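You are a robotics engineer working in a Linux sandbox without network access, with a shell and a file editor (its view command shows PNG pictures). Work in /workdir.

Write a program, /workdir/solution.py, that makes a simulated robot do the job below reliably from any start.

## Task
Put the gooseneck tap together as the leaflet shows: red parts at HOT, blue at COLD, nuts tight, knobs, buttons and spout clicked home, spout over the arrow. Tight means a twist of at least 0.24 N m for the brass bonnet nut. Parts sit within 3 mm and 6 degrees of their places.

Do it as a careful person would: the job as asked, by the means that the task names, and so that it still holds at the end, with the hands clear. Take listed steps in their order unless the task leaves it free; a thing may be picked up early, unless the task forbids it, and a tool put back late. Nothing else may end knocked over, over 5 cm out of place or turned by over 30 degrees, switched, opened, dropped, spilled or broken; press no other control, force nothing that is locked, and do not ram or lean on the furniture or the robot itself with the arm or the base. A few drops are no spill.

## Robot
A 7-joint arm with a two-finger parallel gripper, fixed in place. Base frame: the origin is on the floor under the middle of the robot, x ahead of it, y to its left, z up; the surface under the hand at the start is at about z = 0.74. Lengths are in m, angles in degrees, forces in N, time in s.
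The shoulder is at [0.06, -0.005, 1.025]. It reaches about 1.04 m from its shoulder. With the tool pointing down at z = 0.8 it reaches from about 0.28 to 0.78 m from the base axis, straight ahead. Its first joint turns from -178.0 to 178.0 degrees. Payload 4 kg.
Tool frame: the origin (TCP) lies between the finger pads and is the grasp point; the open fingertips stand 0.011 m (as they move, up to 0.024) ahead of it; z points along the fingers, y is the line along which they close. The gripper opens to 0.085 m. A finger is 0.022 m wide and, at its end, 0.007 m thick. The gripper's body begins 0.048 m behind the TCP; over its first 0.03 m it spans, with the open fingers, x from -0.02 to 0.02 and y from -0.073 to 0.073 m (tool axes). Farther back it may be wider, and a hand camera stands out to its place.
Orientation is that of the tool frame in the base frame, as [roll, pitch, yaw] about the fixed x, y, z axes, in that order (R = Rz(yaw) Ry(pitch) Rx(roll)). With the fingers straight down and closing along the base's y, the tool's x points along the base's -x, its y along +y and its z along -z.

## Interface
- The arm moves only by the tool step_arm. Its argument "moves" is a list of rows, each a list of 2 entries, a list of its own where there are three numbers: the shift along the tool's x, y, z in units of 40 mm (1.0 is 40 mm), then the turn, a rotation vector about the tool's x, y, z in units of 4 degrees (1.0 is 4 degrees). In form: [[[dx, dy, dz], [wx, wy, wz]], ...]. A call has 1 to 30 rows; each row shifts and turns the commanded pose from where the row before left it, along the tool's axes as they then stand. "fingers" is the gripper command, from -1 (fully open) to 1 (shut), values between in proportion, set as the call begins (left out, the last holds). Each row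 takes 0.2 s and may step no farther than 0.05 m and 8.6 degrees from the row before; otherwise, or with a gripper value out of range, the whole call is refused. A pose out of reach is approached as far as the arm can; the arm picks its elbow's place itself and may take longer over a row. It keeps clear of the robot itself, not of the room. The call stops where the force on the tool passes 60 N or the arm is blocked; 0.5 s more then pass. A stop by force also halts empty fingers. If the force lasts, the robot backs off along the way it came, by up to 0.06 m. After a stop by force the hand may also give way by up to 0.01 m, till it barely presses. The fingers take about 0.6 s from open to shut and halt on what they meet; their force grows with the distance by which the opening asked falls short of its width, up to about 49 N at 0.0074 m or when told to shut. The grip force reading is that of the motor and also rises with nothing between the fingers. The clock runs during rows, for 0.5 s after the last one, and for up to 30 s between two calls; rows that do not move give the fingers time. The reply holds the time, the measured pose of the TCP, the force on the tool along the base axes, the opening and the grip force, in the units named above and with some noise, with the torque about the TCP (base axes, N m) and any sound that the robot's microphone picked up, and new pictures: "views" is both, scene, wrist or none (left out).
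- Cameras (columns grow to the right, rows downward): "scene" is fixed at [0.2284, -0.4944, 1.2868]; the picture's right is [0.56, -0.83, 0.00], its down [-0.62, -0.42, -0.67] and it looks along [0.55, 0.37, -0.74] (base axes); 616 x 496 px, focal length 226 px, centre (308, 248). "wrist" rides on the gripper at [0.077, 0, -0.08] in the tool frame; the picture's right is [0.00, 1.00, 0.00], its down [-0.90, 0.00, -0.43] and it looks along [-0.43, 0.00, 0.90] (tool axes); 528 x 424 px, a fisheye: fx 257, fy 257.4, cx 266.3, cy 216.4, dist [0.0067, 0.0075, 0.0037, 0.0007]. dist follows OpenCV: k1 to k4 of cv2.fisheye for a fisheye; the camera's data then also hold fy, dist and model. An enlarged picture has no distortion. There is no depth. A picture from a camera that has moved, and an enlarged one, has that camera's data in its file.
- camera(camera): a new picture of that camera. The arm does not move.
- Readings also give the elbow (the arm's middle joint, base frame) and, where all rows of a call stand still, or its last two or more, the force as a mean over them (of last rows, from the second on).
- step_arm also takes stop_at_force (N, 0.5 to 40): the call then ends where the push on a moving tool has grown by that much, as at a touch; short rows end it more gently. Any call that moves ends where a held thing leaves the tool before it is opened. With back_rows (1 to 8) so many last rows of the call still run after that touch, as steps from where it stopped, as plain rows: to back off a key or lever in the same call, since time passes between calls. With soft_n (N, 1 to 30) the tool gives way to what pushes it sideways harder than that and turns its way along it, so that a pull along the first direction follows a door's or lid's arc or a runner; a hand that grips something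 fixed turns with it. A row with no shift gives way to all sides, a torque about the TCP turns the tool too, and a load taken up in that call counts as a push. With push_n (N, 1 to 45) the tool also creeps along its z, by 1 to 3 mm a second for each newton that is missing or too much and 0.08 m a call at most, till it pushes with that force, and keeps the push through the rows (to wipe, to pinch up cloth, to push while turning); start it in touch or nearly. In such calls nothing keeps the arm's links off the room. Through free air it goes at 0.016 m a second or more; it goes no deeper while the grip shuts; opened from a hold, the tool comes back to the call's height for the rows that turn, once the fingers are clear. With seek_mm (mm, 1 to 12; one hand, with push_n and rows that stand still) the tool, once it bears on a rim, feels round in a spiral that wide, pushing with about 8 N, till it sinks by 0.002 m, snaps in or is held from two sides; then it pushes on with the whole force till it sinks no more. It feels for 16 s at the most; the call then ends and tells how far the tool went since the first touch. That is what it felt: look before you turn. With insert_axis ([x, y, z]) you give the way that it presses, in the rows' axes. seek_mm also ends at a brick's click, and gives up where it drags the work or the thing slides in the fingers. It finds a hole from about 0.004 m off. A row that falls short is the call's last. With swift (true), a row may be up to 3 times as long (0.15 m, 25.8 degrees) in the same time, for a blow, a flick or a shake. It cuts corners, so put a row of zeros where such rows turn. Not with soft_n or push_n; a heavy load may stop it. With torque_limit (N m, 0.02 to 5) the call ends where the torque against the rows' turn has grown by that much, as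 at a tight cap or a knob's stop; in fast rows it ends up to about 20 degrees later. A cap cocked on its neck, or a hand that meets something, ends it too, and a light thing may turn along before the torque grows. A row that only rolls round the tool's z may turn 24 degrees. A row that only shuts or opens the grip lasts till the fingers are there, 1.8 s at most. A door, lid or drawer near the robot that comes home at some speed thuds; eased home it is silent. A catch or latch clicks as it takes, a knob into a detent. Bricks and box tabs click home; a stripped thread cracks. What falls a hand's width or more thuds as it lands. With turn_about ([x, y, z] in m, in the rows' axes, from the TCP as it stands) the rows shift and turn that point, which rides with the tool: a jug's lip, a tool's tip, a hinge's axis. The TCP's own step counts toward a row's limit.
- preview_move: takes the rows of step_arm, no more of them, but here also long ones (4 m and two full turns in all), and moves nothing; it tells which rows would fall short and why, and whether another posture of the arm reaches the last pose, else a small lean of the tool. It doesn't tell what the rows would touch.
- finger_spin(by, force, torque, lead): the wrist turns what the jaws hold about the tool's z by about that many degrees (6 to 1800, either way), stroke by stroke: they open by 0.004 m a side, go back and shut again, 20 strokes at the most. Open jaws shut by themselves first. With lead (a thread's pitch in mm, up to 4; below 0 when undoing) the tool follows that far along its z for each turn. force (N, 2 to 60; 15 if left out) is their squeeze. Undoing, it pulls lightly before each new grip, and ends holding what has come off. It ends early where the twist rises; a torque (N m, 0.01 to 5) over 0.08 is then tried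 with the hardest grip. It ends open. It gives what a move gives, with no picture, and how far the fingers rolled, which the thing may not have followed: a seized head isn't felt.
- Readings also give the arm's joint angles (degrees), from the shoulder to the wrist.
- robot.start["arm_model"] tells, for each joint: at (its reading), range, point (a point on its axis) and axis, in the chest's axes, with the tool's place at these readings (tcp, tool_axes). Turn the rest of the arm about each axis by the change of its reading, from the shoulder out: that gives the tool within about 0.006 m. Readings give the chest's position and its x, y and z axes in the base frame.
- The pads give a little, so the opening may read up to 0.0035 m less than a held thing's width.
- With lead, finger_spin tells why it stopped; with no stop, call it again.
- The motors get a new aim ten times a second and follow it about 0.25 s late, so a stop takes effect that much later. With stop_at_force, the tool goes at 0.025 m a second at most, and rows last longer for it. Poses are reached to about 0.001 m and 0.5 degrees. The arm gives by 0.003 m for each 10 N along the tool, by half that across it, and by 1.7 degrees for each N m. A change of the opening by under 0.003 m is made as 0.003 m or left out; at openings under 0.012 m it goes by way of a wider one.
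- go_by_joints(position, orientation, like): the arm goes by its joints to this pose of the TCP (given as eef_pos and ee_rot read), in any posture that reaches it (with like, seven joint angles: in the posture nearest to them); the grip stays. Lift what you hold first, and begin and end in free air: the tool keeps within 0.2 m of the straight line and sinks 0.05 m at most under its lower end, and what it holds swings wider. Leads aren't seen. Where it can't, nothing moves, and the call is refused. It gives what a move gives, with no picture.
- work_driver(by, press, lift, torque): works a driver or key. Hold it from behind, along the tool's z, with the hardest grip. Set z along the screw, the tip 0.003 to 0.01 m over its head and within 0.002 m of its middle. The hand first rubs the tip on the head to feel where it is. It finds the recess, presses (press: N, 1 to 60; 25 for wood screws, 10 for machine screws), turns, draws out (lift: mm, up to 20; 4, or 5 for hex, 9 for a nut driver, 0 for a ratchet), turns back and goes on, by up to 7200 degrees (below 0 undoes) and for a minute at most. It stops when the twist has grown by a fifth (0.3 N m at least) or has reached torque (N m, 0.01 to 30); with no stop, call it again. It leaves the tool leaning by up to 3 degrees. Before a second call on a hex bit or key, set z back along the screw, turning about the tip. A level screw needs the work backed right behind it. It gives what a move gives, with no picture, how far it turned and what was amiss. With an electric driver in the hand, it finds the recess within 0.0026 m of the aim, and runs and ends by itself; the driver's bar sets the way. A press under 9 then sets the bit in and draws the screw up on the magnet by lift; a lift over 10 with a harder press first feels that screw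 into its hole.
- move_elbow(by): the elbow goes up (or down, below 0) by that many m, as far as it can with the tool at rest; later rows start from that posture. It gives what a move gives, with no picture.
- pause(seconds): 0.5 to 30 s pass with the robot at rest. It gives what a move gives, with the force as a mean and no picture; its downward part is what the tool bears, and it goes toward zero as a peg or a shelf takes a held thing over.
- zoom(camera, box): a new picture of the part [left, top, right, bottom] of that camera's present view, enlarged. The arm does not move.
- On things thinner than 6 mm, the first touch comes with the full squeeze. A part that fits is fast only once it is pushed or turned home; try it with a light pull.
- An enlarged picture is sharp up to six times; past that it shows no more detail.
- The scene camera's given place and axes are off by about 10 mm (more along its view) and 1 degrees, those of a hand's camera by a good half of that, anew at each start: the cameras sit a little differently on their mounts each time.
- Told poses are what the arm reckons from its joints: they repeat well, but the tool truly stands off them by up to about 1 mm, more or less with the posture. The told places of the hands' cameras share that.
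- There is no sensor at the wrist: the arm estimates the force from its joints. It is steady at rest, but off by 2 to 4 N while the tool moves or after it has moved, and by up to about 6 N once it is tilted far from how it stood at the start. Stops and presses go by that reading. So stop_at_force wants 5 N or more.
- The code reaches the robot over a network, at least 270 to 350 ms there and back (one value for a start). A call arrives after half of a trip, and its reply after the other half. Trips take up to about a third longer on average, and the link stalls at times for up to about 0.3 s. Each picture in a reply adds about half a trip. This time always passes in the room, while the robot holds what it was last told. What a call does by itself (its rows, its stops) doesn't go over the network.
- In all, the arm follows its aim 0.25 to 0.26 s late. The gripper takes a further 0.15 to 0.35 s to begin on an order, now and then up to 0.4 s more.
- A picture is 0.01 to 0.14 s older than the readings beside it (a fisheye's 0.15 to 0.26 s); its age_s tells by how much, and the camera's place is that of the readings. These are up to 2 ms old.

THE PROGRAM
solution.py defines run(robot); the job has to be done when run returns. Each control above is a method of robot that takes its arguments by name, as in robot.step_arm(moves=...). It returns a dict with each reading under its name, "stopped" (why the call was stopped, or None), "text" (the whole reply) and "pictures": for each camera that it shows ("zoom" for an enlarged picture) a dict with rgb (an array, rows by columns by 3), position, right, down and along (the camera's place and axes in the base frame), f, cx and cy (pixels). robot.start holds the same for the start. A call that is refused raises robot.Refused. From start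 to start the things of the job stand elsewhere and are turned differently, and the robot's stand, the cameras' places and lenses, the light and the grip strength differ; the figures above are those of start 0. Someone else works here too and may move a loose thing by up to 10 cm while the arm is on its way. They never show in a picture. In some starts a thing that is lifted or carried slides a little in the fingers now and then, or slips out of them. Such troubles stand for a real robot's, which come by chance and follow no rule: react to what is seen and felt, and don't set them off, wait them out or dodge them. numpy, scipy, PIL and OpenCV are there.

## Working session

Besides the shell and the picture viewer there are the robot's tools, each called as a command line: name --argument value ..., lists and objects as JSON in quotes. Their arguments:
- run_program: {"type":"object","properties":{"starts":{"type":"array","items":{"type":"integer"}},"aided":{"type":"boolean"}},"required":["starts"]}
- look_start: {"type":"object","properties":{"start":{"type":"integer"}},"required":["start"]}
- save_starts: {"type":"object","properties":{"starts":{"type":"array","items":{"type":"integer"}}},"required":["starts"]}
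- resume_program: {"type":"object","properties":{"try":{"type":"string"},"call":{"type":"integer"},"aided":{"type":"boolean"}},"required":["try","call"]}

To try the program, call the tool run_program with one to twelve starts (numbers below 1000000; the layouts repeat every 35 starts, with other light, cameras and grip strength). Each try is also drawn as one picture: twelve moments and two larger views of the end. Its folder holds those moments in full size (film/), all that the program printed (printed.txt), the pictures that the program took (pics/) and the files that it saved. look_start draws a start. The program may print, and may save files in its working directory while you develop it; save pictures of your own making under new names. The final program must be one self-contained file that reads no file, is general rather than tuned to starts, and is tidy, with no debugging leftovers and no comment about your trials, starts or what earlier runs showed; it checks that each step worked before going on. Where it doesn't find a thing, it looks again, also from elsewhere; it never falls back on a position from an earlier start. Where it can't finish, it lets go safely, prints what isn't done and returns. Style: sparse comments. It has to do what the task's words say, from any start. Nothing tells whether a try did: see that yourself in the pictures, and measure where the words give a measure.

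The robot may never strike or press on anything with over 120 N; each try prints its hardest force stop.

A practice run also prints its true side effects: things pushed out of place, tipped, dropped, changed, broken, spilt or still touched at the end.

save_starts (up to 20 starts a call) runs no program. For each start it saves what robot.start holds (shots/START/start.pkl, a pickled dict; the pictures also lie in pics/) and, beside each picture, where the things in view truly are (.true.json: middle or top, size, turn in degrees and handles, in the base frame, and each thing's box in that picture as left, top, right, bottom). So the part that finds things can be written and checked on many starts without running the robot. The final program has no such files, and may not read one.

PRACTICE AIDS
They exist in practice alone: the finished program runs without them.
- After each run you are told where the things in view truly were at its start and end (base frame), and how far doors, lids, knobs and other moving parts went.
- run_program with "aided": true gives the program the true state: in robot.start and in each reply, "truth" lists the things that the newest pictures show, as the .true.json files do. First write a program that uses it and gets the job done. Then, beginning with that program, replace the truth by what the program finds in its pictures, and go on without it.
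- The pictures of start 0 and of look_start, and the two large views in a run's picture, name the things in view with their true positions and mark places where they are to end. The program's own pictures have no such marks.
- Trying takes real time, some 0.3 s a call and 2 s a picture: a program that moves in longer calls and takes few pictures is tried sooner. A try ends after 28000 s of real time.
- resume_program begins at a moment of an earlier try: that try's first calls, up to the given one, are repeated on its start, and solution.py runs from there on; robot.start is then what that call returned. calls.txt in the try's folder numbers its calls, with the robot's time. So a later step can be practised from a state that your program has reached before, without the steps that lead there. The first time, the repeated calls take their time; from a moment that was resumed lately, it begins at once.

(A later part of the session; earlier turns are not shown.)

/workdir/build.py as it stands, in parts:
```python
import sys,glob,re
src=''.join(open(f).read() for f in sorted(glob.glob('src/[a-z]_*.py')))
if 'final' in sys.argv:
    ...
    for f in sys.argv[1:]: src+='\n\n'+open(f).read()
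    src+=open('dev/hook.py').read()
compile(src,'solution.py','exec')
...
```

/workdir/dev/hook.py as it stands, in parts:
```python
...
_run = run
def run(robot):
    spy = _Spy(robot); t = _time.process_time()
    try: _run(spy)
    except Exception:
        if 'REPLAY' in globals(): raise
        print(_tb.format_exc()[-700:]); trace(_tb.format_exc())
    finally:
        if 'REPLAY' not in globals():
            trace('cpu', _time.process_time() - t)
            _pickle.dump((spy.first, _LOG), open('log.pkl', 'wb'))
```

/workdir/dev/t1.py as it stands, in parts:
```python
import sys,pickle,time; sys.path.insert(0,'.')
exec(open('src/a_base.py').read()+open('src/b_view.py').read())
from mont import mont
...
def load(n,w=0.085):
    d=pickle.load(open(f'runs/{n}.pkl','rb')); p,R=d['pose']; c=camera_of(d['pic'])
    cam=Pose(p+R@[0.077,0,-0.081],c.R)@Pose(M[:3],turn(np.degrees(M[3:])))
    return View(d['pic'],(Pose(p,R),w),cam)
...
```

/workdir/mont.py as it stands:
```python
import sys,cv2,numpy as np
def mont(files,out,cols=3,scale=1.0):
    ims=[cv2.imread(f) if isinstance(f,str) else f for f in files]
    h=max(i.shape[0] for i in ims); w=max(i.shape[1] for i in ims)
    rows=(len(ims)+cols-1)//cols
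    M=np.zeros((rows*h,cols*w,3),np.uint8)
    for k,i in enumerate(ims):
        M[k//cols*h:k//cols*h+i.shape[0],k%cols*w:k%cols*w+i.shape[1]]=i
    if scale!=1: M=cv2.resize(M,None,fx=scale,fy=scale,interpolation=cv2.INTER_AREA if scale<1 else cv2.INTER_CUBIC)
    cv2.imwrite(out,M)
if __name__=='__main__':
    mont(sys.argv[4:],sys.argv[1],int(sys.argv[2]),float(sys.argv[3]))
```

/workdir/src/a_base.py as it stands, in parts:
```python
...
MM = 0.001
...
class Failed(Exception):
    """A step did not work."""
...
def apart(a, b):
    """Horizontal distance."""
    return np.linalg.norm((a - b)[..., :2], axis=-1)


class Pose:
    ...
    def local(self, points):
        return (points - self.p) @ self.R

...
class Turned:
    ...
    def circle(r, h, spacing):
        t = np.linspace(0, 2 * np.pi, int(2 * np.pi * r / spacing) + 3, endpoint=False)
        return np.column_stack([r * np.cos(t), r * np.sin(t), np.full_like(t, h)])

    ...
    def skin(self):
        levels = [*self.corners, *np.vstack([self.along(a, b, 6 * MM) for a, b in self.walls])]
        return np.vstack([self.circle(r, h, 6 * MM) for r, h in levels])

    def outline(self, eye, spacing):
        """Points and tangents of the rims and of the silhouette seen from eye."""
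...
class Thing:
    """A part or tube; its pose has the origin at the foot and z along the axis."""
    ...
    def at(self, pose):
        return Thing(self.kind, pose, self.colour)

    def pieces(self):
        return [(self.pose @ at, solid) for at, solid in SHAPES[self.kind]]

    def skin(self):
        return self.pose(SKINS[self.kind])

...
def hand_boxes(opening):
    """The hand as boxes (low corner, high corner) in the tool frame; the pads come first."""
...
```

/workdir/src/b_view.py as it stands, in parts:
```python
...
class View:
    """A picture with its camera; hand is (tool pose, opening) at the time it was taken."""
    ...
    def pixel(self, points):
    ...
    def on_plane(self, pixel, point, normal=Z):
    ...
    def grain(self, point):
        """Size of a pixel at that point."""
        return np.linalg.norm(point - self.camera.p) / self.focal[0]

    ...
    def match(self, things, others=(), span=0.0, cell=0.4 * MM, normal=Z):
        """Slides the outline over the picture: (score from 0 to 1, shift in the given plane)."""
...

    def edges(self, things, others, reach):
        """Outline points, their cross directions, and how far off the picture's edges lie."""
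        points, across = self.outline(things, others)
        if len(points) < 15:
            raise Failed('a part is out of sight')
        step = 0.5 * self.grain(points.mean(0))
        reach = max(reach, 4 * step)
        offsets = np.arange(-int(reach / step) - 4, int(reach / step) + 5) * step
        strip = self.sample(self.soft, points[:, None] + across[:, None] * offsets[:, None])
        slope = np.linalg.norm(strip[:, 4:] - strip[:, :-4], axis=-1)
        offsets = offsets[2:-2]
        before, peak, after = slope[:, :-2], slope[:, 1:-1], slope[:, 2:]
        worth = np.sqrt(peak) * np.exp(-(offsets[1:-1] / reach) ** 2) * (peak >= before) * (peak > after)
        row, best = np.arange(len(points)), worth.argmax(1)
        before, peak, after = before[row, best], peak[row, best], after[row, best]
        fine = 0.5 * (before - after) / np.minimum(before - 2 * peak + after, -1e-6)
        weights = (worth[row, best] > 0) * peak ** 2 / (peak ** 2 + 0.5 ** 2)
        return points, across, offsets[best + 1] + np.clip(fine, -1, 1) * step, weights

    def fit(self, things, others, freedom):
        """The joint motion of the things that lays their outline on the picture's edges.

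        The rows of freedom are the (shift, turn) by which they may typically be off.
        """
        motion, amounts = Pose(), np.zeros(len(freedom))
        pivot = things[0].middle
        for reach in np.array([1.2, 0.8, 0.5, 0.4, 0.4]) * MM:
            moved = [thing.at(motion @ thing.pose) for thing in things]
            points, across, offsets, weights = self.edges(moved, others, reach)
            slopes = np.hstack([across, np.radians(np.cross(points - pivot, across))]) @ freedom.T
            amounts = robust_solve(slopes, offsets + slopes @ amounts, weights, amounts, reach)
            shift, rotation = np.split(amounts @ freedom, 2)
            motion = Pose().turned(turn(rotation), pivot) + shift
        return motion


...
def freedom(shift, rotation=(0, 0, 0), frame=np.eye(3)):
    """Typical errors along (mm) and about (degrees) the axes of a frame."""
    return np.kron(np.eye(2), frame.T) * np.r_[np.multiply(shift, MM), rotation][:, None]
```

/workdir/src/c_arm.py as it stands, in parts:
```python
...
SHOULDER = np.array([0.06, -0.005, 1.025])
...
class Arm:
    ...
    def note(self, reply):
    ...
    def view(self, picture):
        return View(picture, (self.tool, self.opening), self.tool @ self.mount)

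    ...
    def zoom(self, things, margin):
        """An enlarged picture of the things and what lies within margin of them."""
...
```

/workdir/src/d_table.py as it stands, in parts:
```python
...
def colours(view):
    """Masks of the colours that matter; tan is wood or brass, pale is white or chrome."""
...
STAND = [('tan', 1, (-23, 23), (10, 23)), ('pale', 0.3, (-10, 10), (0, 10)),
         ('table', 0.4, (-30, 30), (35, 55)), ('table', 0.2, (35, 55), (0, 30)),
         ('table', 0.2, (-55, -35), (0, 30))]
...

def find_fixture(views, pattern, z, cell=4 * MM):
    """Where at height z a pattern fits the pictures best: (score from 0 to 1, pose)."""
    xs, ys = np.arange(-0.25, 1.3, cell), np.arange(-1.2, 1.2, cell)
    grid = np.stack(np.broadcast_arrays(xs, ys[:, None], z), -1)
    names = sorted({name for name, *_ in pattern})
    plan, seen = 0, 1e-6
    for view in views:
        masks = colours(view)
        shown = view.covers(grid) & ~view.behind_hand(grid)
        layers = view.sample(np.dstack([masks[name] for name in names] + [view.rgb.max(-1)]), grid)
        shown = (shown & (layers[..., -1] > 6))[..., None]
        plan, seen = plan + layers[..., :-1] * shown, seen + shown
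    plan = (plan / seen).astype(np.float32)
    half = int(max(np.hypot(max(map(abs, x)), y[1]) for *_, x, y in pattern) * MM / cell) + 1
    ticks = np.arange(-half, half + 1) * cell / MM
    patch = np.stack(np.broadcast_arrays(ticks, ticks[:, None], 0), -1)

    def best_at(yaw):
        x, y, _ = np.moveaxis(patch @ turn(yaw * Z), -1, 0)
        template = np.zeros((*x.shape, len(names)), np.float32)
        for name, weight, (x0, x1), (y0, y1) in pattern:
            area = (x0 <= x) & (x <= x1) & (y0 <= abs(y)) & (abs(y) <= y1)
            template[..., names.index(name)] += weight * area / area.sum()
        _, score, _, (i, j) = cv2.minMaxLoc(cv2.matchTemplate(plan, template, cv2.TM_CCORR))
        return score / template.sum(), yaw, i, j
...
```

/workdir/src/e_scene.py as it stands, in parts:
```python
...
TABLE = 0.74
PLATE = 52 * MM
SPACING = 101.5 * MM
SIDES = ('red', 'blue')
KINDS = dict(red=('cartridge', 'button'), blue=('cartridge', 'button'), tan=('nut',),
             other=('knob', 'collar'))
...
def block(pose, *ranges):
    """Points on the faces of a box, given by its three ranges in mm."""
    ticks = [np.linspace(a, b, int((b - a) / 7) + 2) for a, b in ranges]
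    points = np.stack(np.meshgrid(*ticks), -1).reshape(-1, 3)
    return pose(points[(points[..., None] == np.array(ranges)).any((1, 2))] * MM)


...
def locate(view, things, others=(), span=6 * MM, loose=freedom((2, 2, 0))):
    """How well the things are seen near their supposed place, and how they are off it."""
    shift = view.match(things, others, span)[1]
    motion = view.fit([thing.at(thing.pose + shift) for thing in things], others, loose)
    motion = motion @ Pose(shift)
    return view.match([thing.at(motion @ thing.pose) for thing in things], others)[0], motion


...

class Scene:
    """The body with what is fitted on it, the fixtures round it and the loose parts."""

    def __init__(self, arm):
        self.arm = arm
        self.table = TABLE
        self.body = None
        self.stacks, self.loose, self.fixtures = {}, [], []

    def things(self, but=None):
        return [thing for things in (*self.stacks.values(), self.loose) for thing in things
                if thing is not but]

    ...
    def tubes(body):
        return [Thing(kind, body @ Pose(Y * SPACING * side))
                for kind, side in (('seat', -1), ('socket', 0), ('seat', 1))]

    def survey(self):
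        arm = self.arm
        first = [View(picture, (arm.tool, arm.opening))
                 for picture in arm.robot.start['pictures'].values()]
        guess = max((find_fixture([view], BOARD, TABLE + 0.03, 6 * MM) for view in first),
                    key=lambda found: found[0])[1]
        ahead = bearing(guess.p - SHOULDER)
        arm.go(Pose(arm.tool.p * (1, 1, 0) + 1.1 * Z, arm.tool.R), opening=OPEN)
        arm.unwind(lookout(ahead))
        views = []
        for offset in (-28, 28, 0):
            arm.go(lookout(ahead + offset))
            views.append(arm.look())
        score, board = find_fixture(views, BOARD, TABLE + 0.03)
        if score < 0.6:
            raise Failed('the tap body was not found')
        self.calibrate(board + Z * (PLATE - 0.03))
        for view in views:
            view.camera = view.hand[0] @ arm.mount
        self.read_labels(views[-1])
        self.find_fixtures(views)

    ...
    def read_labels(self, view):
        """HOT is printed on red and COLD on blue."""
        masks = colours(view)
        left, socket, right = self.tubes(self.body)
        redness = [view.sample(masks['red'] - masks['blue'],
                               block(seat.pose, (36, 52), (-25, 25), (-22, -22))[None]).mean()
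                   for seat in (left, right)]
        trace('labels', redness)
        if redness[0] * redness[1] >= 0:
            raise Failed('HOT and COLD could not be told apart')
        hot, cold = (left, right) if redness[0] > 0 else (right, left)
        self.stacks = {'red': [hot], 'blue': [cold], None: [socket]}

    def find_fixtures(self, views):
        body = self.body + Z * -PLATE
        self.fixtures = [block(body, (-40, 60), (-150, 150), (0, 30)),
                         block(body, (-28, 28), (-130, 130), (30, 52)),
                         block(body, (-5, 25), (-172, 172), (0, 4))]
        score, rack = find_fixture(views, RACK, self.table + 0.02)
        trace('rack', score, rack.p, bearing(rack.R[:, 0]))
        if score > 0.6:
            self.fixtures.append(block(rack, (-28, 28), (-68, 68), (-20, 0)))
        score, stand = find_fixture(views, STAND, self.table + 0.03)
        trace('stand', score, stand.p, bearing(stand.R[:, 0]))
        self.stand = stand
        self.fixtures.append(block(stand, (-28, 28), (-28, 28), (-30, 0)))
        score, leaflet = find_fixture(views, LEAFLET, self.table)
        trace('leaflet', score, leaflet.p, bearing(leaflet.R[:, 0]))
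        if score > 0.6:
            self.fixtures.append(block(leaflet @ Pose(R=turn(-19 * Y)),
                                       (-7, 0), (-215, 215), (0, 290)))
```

```bash
cd /workdir && for s in 0 1 2 3 4 5 6 7 8 9 10 19; do echo "== $s" $(grep tube runs/018_start$s/trace.txt | awk '{print $4}' | tr '\n' ' '); grep -v tube runs/018_start$s/trace.txt | cut -c1-170 | tr '\n' ';' | sed 's/\[[0-9]*\] //g'; echo; done
```

```text
== 0 0.763 0.818 0.698 0.806 0.747 0.824 0.756 0.84 0.812 0.797 0.789 0.913 0.844 0.849 0.799
calibrated [ 2.8505  0.5428 -1.3827  0.6287 -0.0276  0.1549] [ 0.6097 -0.2498  0.7893] -179.8 rms 0.132;labels [0.581 -0.639];rack 0.956 [0.698  0.036  0.7573] 0;stand 0.747 [ 0.718  -0.544   0.7673] 120.0;leaflet 0.976 [ 0.87   -0.236   0.7373] -175.0;cpu 12.6;
== 1 0.644 0.685 0.678 0.775 0.781 0.759 0.844 0.787 0.751 0.797 0.829 0.857 0.832 0.738 0.707
calibrated [ 4.188   4.7565 11.3057  0.8809  0.2972 -0.1156] [ 0.6104 -0.0992  0.7899] -179.5 rms 0.288;labels [0.442 -0.415];rack 0.949 [0.694  0.188  0.7579] 0;stand 0.743 [0.69   0.148  0.7679] 88.0;leaflet 0.954 [ 0.854  -0.112   0.7379] -168.0;cpu 13.0;
== 2 0.738 0.75 0.768 0.793 0.775 0.823 0.836 0.813 0.813 0.836 0.849 0.803 0.867 0.767 0.73
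calibrated [-0.308  -5.5617  0.5613  0.519  -0.0024 -0.2925] [ 0.6101 -0.049   0.7897] 179.9 rms 0.289;labels [0.431 -0.251];rack 0.95 [0.698  0.24   0.7577] 0;stand 0.773 [ 0.718  -0.344   0.7677] 96.0;leaflet 0.952 [0.874  0.072  0.7377] 179.0;cpu 12.4;
== 3 0.756 0.749 0.685 0.784 0.832 0.813 0.881 0.804 0.734 0.837 0.798 0.811 0.9 0.778 0.744
calibrated [-0.1599 -2.5547  2.5072 -0.2367 -0.1987 -0.1864] [0.6103 0.15   0.79  ] -180.0 rms 0.144;labels [0.49 -0.647];rack 0.961 [0.698 0.436 0.758] 0;stand 0.743 [0.694 0.396 0.768] 2.0;leaflet 0.97 [0.874 0.092 0.738] 178.0;cpu 12.8;
== 4 0.715 0.753 0.659 0.757 0.817 0.83 0.866 0.831 0.78 0.816 0.828 0.797 0.866 0.803 0.744
calibrated [-0.6373 -0.9907 11.954  -0.2864  0.3031 -0.5495] [ 0.5377 -0.3958  0.79  ] 135.4 rms 0.228;labels [0.511 -0.571];rack 0.922 [ 0.802 -0.252  0.758] 139.0;stand 0.751 [ 0.814 -0.228  0.768] 39.0;leaflet 0.964 [ 0.726 -0.492  0.738] 131.0;cpu 12.8;
== 5 0.737 0.838 0.774 0.807 0.798 0.849 0.75 0.824 0.806 0.839 0.849 0.903 0.853 0.807 0.794
calibrated [-1.8321  1.2588  0.9825  0.4169  0.8316  0.5157] [ 0.61   -0.1497  0.7898] 179.9 rms 0.143;labels [0.565 -0.431];rack 0.96 [0.698  0.14   0.7578] 0;stand 0.761 [0.694  0.168  0.7678] -103.0;leaflet 0.96 [ 0.794  -0.228   0.7378] -171.0;cpu 13.0;
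== 6 0.754 0.799 0.774 0.787 0.808 0.828 0.882 0.773 0.776 0.825 0.816 0.765 0.895 0.768 0.678
calibrated [-3.176   3.1545 -0.7229 -0.007   0.1728  0.1336] [0.61   0.0496 0.79  ] 179.7 rms 0.27;labels [0.344 -0.128];rack 0.923 [0.702 0.34  0.758] 0;stand 0.79 [ 0.718 -0.244  0.768] 96.0;leaflet 0.953 [0.802 0.176 0.738] 176.0;cpu 12.5;
== 7 0.662 0.79 0.743 0.767 0.825 0.797 0.897 0.783 0.732 0.817 0.769 0.782 0.871 0.78 0.689
calibrated [ 7.7463 -1.2913  8.4948  0.2231  0.5504 -0.1467] [0.6098 0.1504 0.79  ] 179.7 rms 0.194;labels [0.471 -0.61];rack 0.95 [0.698 0.44  0.758] 0;stand 0.751 [0.694 0.468 0.768] 88.0;leaflet 0.96 [0.834 0.204 0.738] 170.0;cpu 12.8;
== 8 0.679 0.683 0.759 0.784 0.767 0.809 0.857 0.794 0.746 0.839 0.853 0.863 0.853 0.786 0.7
calibrated [ 5.2629  5.8941 -2.47   -0.288   0.5187  0.3162] [ 0.6592 -0.1003  0.7904] -179.7 rms 0.215;labels [0.453 -0.164];rack 0.94 [0.746  0.188  0.7584] 0;stand 0.743 [0.738  0.216  0.7684] -88.0;leaflet 0.934 [ 0.902  -0.22    0.7384] -179.0;cpu 12.8;
== 9 0.666 0.743 0.646 0.769 0.824 0.812 0.882 0.781 0.764 0.827 0.719 0.748 0.886 0.717 0.646
calibrated [ 2.7184 -4.5182 11.6526 -0.0096 -0.1642 -0.1028] [0.6091 0.1501 0.79  ] 179.9 rms 0.223;labels [0.287 -0.47];rack 0.962 [0.698 0.44  0.758] 0;stand 0.75 [0.69  0.396 0.768] -2.0;leaflet 0.967 [0.858 0.244 0.738] 176.0;cpu 12.7;
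== 10 0.73 0.766 0.657 0.784 0.783 0.872 0.832 0.837 0.794 0.829 0.823 0.901 0.883 0.811 0.798
calibrated [ 4.4256 -1.6806 10.0892  0.3017  0.2674 -0.1289] [ 0.6096 -0.1499  0.7909] -179.9 rms 0.161;labels [0.554 -0.579];rack 0.963 [0.698  0.136  0.7589] 0;stand 0.751 [0.69   0.164  0.7689] -88.0;leaflet 0.972 [ 0.862  -0.076   0.7389] -176.0;cpu 12.8;
== 19 0.726 0.78 0.706 0.769 0.742 0.827 0.878 0.791 0.71 0.814 0.823 0.861 0.893 0.789 0.761
calibrated [-0.7782  2.2833  7.3543  0.1692  0.426   0.2749] [0.6073 0.3957 0.789 ] -135.2 rms 0.242;labels [0.394 -0.248];rack 0.928 [0.466 0.66  0.757] 43.0;stand 0.748 [0.442 0.672 0.767] -39.0;leaflet 0.966 [0.85  0.512 0.737] -141.0;cpu 12.7;
```

```bash
cd /workdir && python3 - <<'E'
s=open('src/e_scene.py').read()
s=s.replace("PLATE = 52 * MM","PLATE = 50 * MM").replace("(30, 52)","(30, 50)").replace("(-22, -22)","(-20, -20)")
s=s.replace('''        score, stand = find_fixture(views, STAND, self.table + 0.03)
''','''        score, stand = find_fixture(views, STAND, self.table + 0.03, taken=self.fixtures)
''')
s=s.replace('''        self.stand = stand
''','''        self.stand = stand
''')
s=s.replace('''class Scene:''','''def cover(view, clouds, margin):
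    """Mask of the parts of the picture that lie behind these convex clouds of points."""
    mask = np.zeros(view.rgb.shape[:2], np.uint8)
    for points in clouds:
        points = points[view.camera.local(points)[:, 2] > 0.01]
        if len(points):
            cv2.fillConvexPoly(mask, cv2.convexHull(view.pixel(points).astype(np.int32)), 1)
    return cv2.dilate(mask, np.ones((2 * margin + 1,) * 2, np.uint8)) > 0


class Scene:''')
s+='''
    def strays(self, view):
        """Spots on the table that nothing known explains, as (colour, place)."""
        masks = colours(view)
        tool, opening = view.hand
        clouds = [block(tool, *box.T / MM) for box in hand_boxes(opening)[:8]] + self.fixtures
        clouds += [at(solid.skin()) for thing in self.things() for at, solid in thing.pieces()]
        free = ~cover(view, clouds, 2)
        bare = masks['table'] * free
        ground = cv2.blur(bare, (41, 41)) > 0.55 * cv2.blur(free.astype(np.float32), (41, 41))
        odd = cv2.morphologyEx(masks['other'], cv2.MORPH_CLOSE, np.ones((5, 5))) * free
        count, labels, stats, middles = cv2.connectedComponentsWithStats(odd.astype(np.uint8))
        spots = []
        for i in range(1, count):
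            place = view.on_plane(middles[i], Z * (self.table + 0.015))
            size = np.sqrt(stats[i, cv2.CC_STAT_AREA]) * view.grain(place)
            blob = labels == i
            rim = cv2.dilate(blob.astype(np.uint8), np.ones((15, 15))).astype(bool) & ~blob & free
            if not (9 * MM < size < 0.1 and view.grain(place) < 3 * MM
                    and apart(place, SHOULDER) < 1.05 and bare[rim].sum() > 0.7 * rim.sum()):
                continue
            shares = {name: masks[name][blob].mean() for name in ('red', 'blue', 'tan')}
            colour = next((name for name, share in shares.items() if share > 0.15), 'other')
            spots.append((colour, place, size, shares))
        return spots
'''
open('src/e_scene.py','w').write(s)
s=open('src/d_table.py').read()
s=s.replace("def find_fixture(views, pattern, z, cell=4 * MM):","def find_fixture(views, pattern, z, cell=4 * MM, taken=()):")
s=s.replace('''    plan = (plan / seen).astype(np.float32)
''','''    plan = (plan / seen).astype(np.float32)
    for points in taken:
        cells = ((points - grid[0, 0])[:, :2] / cell).astype(np.int32)
        cv2.fillConvexPoly(plan, cv2.convexHull(cells), 0)
''')
open('src/d_table.py','w').write(s)
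E
cat > dev/rp.py <<'E'
import sys,pickle,time,glob,json,os; sys.path.insert(0,'.')
REPLAY=True
_src=''.join(open(f).read() for f in sorted(glob.glob('src/[a-z]_*.py')))
if 'def run(' not in _src: _src+='\ndef run(robot): pass\n'
open('tmp/all.py','w').write(_src+open('dev/hook.py').read())
exec(compile(open('tmp/all.py').read(),'tmp/all.py','exec'))
from mont import mont
class End(BaseException): pass
def thaw(r):
    r=dict(r)
    if r.get('pictures'): r['pictures']={k:{**p,'rgb':cv2.imdecode(p['rgb'],1)} for k,p in r['pictures'].items()}
    return r
class Replay:
    class Refused(Exception): pass
    def __init__(s,d,stop=None):
        first,s.log=pickle.load(open(f'runs/{d}/log.pkl','rb')); s.start=thaw(first); s.i=0; s.stop=stop or len(s.log)
    def __getattr__(s,name):
        def call(**k):
            if s.i>=s.stop or s.log[s.i][0]!=name: raise End(f'{s.i} {name}')
            r=s.log[s.i][2]; s.i+=1
            if isinstance(r,str): raise s.Refused(r)
            return thaw(r)
        return call
def quiet():
    global trace
    trace=lambda *a:None
def draw(v,things,others=(),text=''):
    I=np.ascontiguousarray((255*(v.rgb/255)**0.7).astype(np.uint8)[...,::-1])
    if things:
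      P,_=v.outline(things,others)
      for u in v.pixel(P): cv2.circle(I,(int(u[0]*16),int(u[1]*16)),14,(0,255,0),-1,cv2.LINE_AA,4)
    if text: cv2.putText(I,text,(5,22),0,0.7,(0,255,255),2)
    return I
def kind_of(t):
    n=t['name']
    return next((k for k in ('cartridge','collar','nut','knob','button','spout') if k in n),None), next((c for c in ('red','blue') if c in n),None)
E
cat > dev/t5.py <<'E'
exec(open('dev/rp.py').read()); quiet()
import copy
D={}
for s in (0,1,2,3,4,5,6,7,8,9,10,19):
    rb=Replay(f'018_start{s}'); arm=Arm(rb); sc=Scene(arm); sc.survey()
    wide=[];zoom=[];truth={}
    for name,k,r in rb.log[rb.i:]:
        r=thaw(r)
        if name=='step_arm': arm.note(r)
        if name=='camera': wide.append(arm.view(r['pictures']['wrist']))
        if name=='zoom': zoom.append(arm.view(r['pictures']['zoom']))
        for t in r.get('truth') or []: truth[(t['name'],*t['centre'])]=t
    sp=[t for t in truth.values() if kind_of(t)[0]=='spout'][0]
    print(s,sc.body.p,'stand err',apart(sc.stand.p,np.array(sp['centre'])-0.0517*sc.body.R[:,0]).round(3))
    f=lambda v:(v.picture,v.hand[0].p,v.hand[0].R,v.hand[1],v.camera.p,v.camera.R)
    D[s]=dict(wide=[f(v) for v in wide],zoom=[f(v) for v in zoom],truth=list(truth.values()),fix=sc.fixtures,body=(sc.body.p,sc.body.R),stand=sc.stand.p)
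pickle.dump(D,open('tmp/D.pkl','wb'))
E
python3 dev/t5.py
```

```text
0 [ 0.6097 -0.2498  0.7892] stand err 0.002
1 [ 0.6104 -0.0992  0.7898] stand err 0.008
2 [ 0.6101 -0.049   0.7896] stand err 0.006
3 [0.6103 0.15   0.7899] stand err 0.006
4 [ 0.5377 -0.3958  0.79  ] stand err 0.009
5 [ 0.61   -0.1497  0.7897] stand err 0.002
6 [0.61   0.0495 0.7899] stand err 0.006
7 [0.6098 0.1504 0.7899] stand err 0.007
8 [ 0.6592 -0.1003  0.7903] stand err 0.002
9 [0.6091 0.1501 0.7899] stand err 0.007
10 [ 0.6096 -0.1499  0.7908] stand err 0.006
19 [0.6073 0.3957 0.7889] stand err 0.008
```

```bash
cd /workdir && cat > dev/t6.py <<'E'
exec(open('dev/rp.py').read()); quiet()
D=pickle.load(open('tmp/D.pkl','rb'))
V=lambda e:View(e[0],(Pose(e[1],e[2]),e[3]),Pose(e[4],e[5]))
ims=[]
for s,d in D.items():
    sc=Scene(None); sc.fixtures=d['fix']; sc.body=Pose(*d['body']); sc.stacks={'a':sc.tubes(sc.body)}
    sp=[t for t in d['truth'] if kind_of(t)[0]=='spout'][0]
    sc.loose=[Thing('spout',Pose((np.array(sp['centre'])-0.0517*sc.body.R[:,0])*(1,1,0)+0.744*Z,sc.body.R))]
    T=[t for t in d['truth'] if kind_of(t)[0] not in (None,'spout')]
    hits=np.zeros((3,len(T)),int); false=[]
    for i,e in enumerate(d['wide']):
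        v=V(e); I=draw(v,[])
        for c,p,size,sh in sc.strays(v):
            ds=[apart(p,np.array(t['centre'])) for t in T]; j=np.argmin(ds)
            cv2.circle(I,tuple(v.pixel(p).astype(int)),18,(0,255,0) if ds[j]<0.02 else (0,0,255),1)
            if ds[j]<0.02:
                hits[i,j]+=1
                k,col=kind_of(T[j])
                if k not in KINDS[c] or (col and col!=c): print('  wrong colour',s,k,col,c,sh)
            else: false.append((i,c,round(size*1000),round(ds[j],3)))
        ims.append(I)
    print(s,[kind_of(t)[0][:3]+''.join(map(str,h)) for t,h in zip(T,hits.T)],'false',false)
mont(ims[:12],'tmp/a.png',3,1)
E
python3 dev/t6.py
cat > dev/t7.py <<'E'
exec(open('dev/rp.py').read()); quiet()
D=pickle.load(open('tmp/D.pkl','rb'))
V=lambda e:View(e[0],(Pose(e[1],e[2]),e[3]),Pose(e[4],e[5]))
ims=[]; R={}
for s,d in D.items():
    T=[t for t in d['truth'] if kind_of(t)[0]]
    for e in d['zoom']:
        v=V(e)
        t=min(T,key=lambda t:np.linalg.norm(v.pixel(np.array(t['centre']))-264)); k,c=kind_of(t)
        p=np.array(t['centre'])*(1,1,0)+0.74*Z; B=Pose(*d['body'])
        if k=='spout': th=Thing(k,Pose(p-0.0517*B.R[:,0]+0.004*Z,B.R)); lo=freedom((2,2,1),(1,1,3))
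        else: th=Thing(k,Pose(p)); lo=freedom((2,2,0))
        t0=time.time(); sc,m=locate(v,[th],span=0.02,loose=lo); t0=time.time()-t0
        oth={'cartridge':'button','button':'cartridge','knob':'collar','collar':'knob','nut':'knob','spout':'collar'}[k]
        so=locate(v,[Thing(oth,Pose(p))],span=0.02)[0]
        R.setdefault(k,[]).append((sc,so,*(m(th.pose.p)-th.pose.p)*1e3,t0))
        if s==1: ims.append(draw(v,[th.at(m@th.pose)],text=f'{sc:.2f} {so:.2f}'))
for k,r in R.items():
    r=np.array(r); print(k,len(r),'score',np.sort(r[:,0])[[0,1,len(r)//2]],'other max',r[:,1].max().round(2),'margin',(r[:,0]-r[:,1]).min().round(2),'err',abs(r[:,2:5]).max(0).round(1),r[:,2:5].std(0).round(1),r[:,5].mean().round(2))
mont(ims,'tmp/b.png',4,0.7)
E
python3 dev/t7.py
```

```text
0 ['car101', 'car101', 'col111', 'nut101', 'nut111', 'kno111', 'kno110', 'but101', 'but101'] false [(2, 'other', 37, np.float64(0.185))]
1 ['car111', 'car101', 'col111', 'nut111', 'nut111', 'kno110', 'kno110', 'but101', 'but101'] false [(1, 'tan', 9, np.float64(0.151)), (1, 'other', 10, np.float64(0.224)), (2, 'other', 35, np.float64(0.206)), (2, 'tan', 12, np.float64(0.191))]
2 ['car111', 'car101', 'col111', 'nut101', 'nut111', 'kno110', 'kno110', 'but111', 'but111'] false []
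3 ['car111', 'car111', 'col111', 'nut111', 'nut111', 'kno010', 'kno110', 'but111', 'but111'] false [(0, 'tan', 9, np.float64(0.138))]
4 ['car101', 'car111', 'col111', 'nut111', 'nut111', 'kno110', 'kno111', 'but111', 'but111'] false [(0, 'tan', 12, np.float64(0.17)), (1, 'other', 42, np.float64(0.319)), (1, 'other', 13, np.float64(0.167)), (2, 'other', 15, np.float64(0.026))]
5 ['car101', 'car111', 'col110', 'nut101', 'nut101', 'kno010', 'kno111', 'but111', 'but111'] false [(1, 'other', 9, np.float64(0.211)), (2, 'other', 25, np.float64(0.336)), (2, 'other', 62, np.float64(0.217)), (2, 'other', 18, np.float64(0.02))]
6 ['car111', 'car001', 'col111', 'nut111', 'nut111', 'kno111', 'kno110', 'but101', 'but101'] false [(0, 'tan', 9, np.float64(0.157)), (0, 'other', 21, np.float64(0.106)), (0, 'other', 18, np.float64(0.122)), (2, 'other', 11, np.float64(0.061))]
7 ['car101', 'car111', 'col111', 'nut111', 'nut111', 'kno111', 'kno110', 'but101', 'but111'] false [(0, 'tan', 11, np.float64(0.169)), (0, 'other', 14, np.float64(0.114)), (0, 'other', 26, np.float64(0.173)), (1, 'other', 61, np.float64(0.221)), (2, 'tan', 10, np.float64(0.178))]
8 ['car101', 'car111', 'col111', 'nut111', 'nut111', 'kno110', 'kno111', 'but101', 'but101'] false [(2, 'other', 51, np.float64(0.235))]
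9 ['car111', 'car111', 'col111', 'nut111', 'nut111', 'kno111', 'kno111', 'but111', 'but111'] false [(1, 'other', 60, np.float64(0.248))]
10 ['car101', 'car111', 'col110', 'nut101', 'nut111', 'kno111', 'kno111', 'but111', 'but101'] false [(1, 'other', 11, np.float64(0.256)), (1, 'other', 28, np.float64(0.309))]
19 ['car001', 'car101', 'col111', 'nut001', 'nut111', 'kno111', 'kno111', 'but101', 'but101'] false [(0, 'red', 45, np.float64(0.031)), (1, 'red', 46, np.float64(0.033))]Traceback (most recent call last):
  File "/workdir/dev/t7.py", line 13, in <module>
    t0=time.time(); sc,m=locate(v,[th],span=0.02,loose=lo); t0=time.time()-t0
                         ~~~~~~^^^^^^^^^^^^^^^^^^^^^^^^^^^
  File "tmp/all.py", line 651, in locate
    motion = view.fit([thing.at(thing.pose + shift) for thing in things], others, loose)
  File "tmp/all.py", line 361, in fit
    points, across, offsets, weights = self.edges(moved, others, reach)
                                       ~~~~~~~~~~^^^^^^^^^^^^^^^^^^^^^^
  File "tmp/all.py", line 337, in edges
    raise Failed('a part is out of sight')
Failed: a part is out of sight
```

```bash
cd /workdir && python3 - <<'E'
s=open('src/b_view.py').read()
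s=s.replace('''    def edges(self, things, others, reach):
        """Outline points, their cross directions, and how far off the picture's edges lie."""
        points, across = self.outline(things, others)
        if len(points) < 15:
            raise Failed('a part is out of sight')
''','''    def edges(self, points, across, reach):
        """How far across the outline points the picture's edges lie, and how clear they are."""
''')
s=s.replace("return points, across, offsets[best + 1] + np.clip(fine, -1, 1) * step, weights","return offsets[best + 1] + np.clip(fine, -1, 1) * step, weights")
s=s.replace('''            moved = [thing.at(motion @ thing.pose) for thing in things]
            points, across, offsets, weights = self.edges(moved, others, reach)
''','''            points, across = self.outline([thing.moved(motion) for thing in things], others)
            if len(points) < 15:
                break
            offsets, weights = self.edges(points, across, reach)
''')
open('src/b_view.py','w').write(s)
s=open('src/a_base.py').read()
s=s.replace('''    def pieces(self):''','''    def moved(self, motion):
        return self.at(motion @ self.pose)

    def pieces(self):''')
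open('src/a_base.py','w').write(s)
s=open('src/e_scene.py').read()
s=s.replace('''    shift = view.match(things, others, span)[1]
    motion = view.fit([thing.at(thing.pose + shift) for thing in things], others, loose)
    motion = motion @ Pose(shift)
    return view.match([thing.at(motion @ thing.pose) for thing in things], others)[0], motion
''','''    motion = Pose(view.match(things, others, span)[1])
    motion = view.fit([thing.moved(motion) for thing in things], others, loose) @ motion
    return view.match([thing.moved(motion) for thing in things], others)[0], motion
''')
open('src/e_scene.py','w').write(s)
E
python3 dev/t7.py
```

```text
collar 12 score [0.6449 0.6458 0.7044] other max 0.4 margin 0.27 err [1.5 1.  0. ] [0.9 0.6 0. ] 0.06
knob 24 score [0.6807 0.6835 0.8179] other max 0.47 margin 0.3 err [2.4 1.2 0. ] [0.8 0.7 0. ] 0.05
spout 3 score [0.6278 0.7975 0.7975] other max 0.15 margin 0.52 err [5.5 1.8 3.5] [2.2 1.3 0.5] 0.09
cartridge 28 score [0.     0.     0.8268] other max 0.68 margin 0.0 err [6.5 4.2 0. ] [1.3 1.2 0. ] 0.04
nut 28 score [0.7956 0.8437 0.904 ] other max 0.38 margin 0.56 err [3.8 2.1 0. ] [0.8 0.9 0. ] 0.04
button 25 score [0.8307 0.8805 0.9291] other max 0.55 margin 0.35 err [4.9 1.6 0. ] [1.1 0.9 0. ] 0.03
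```

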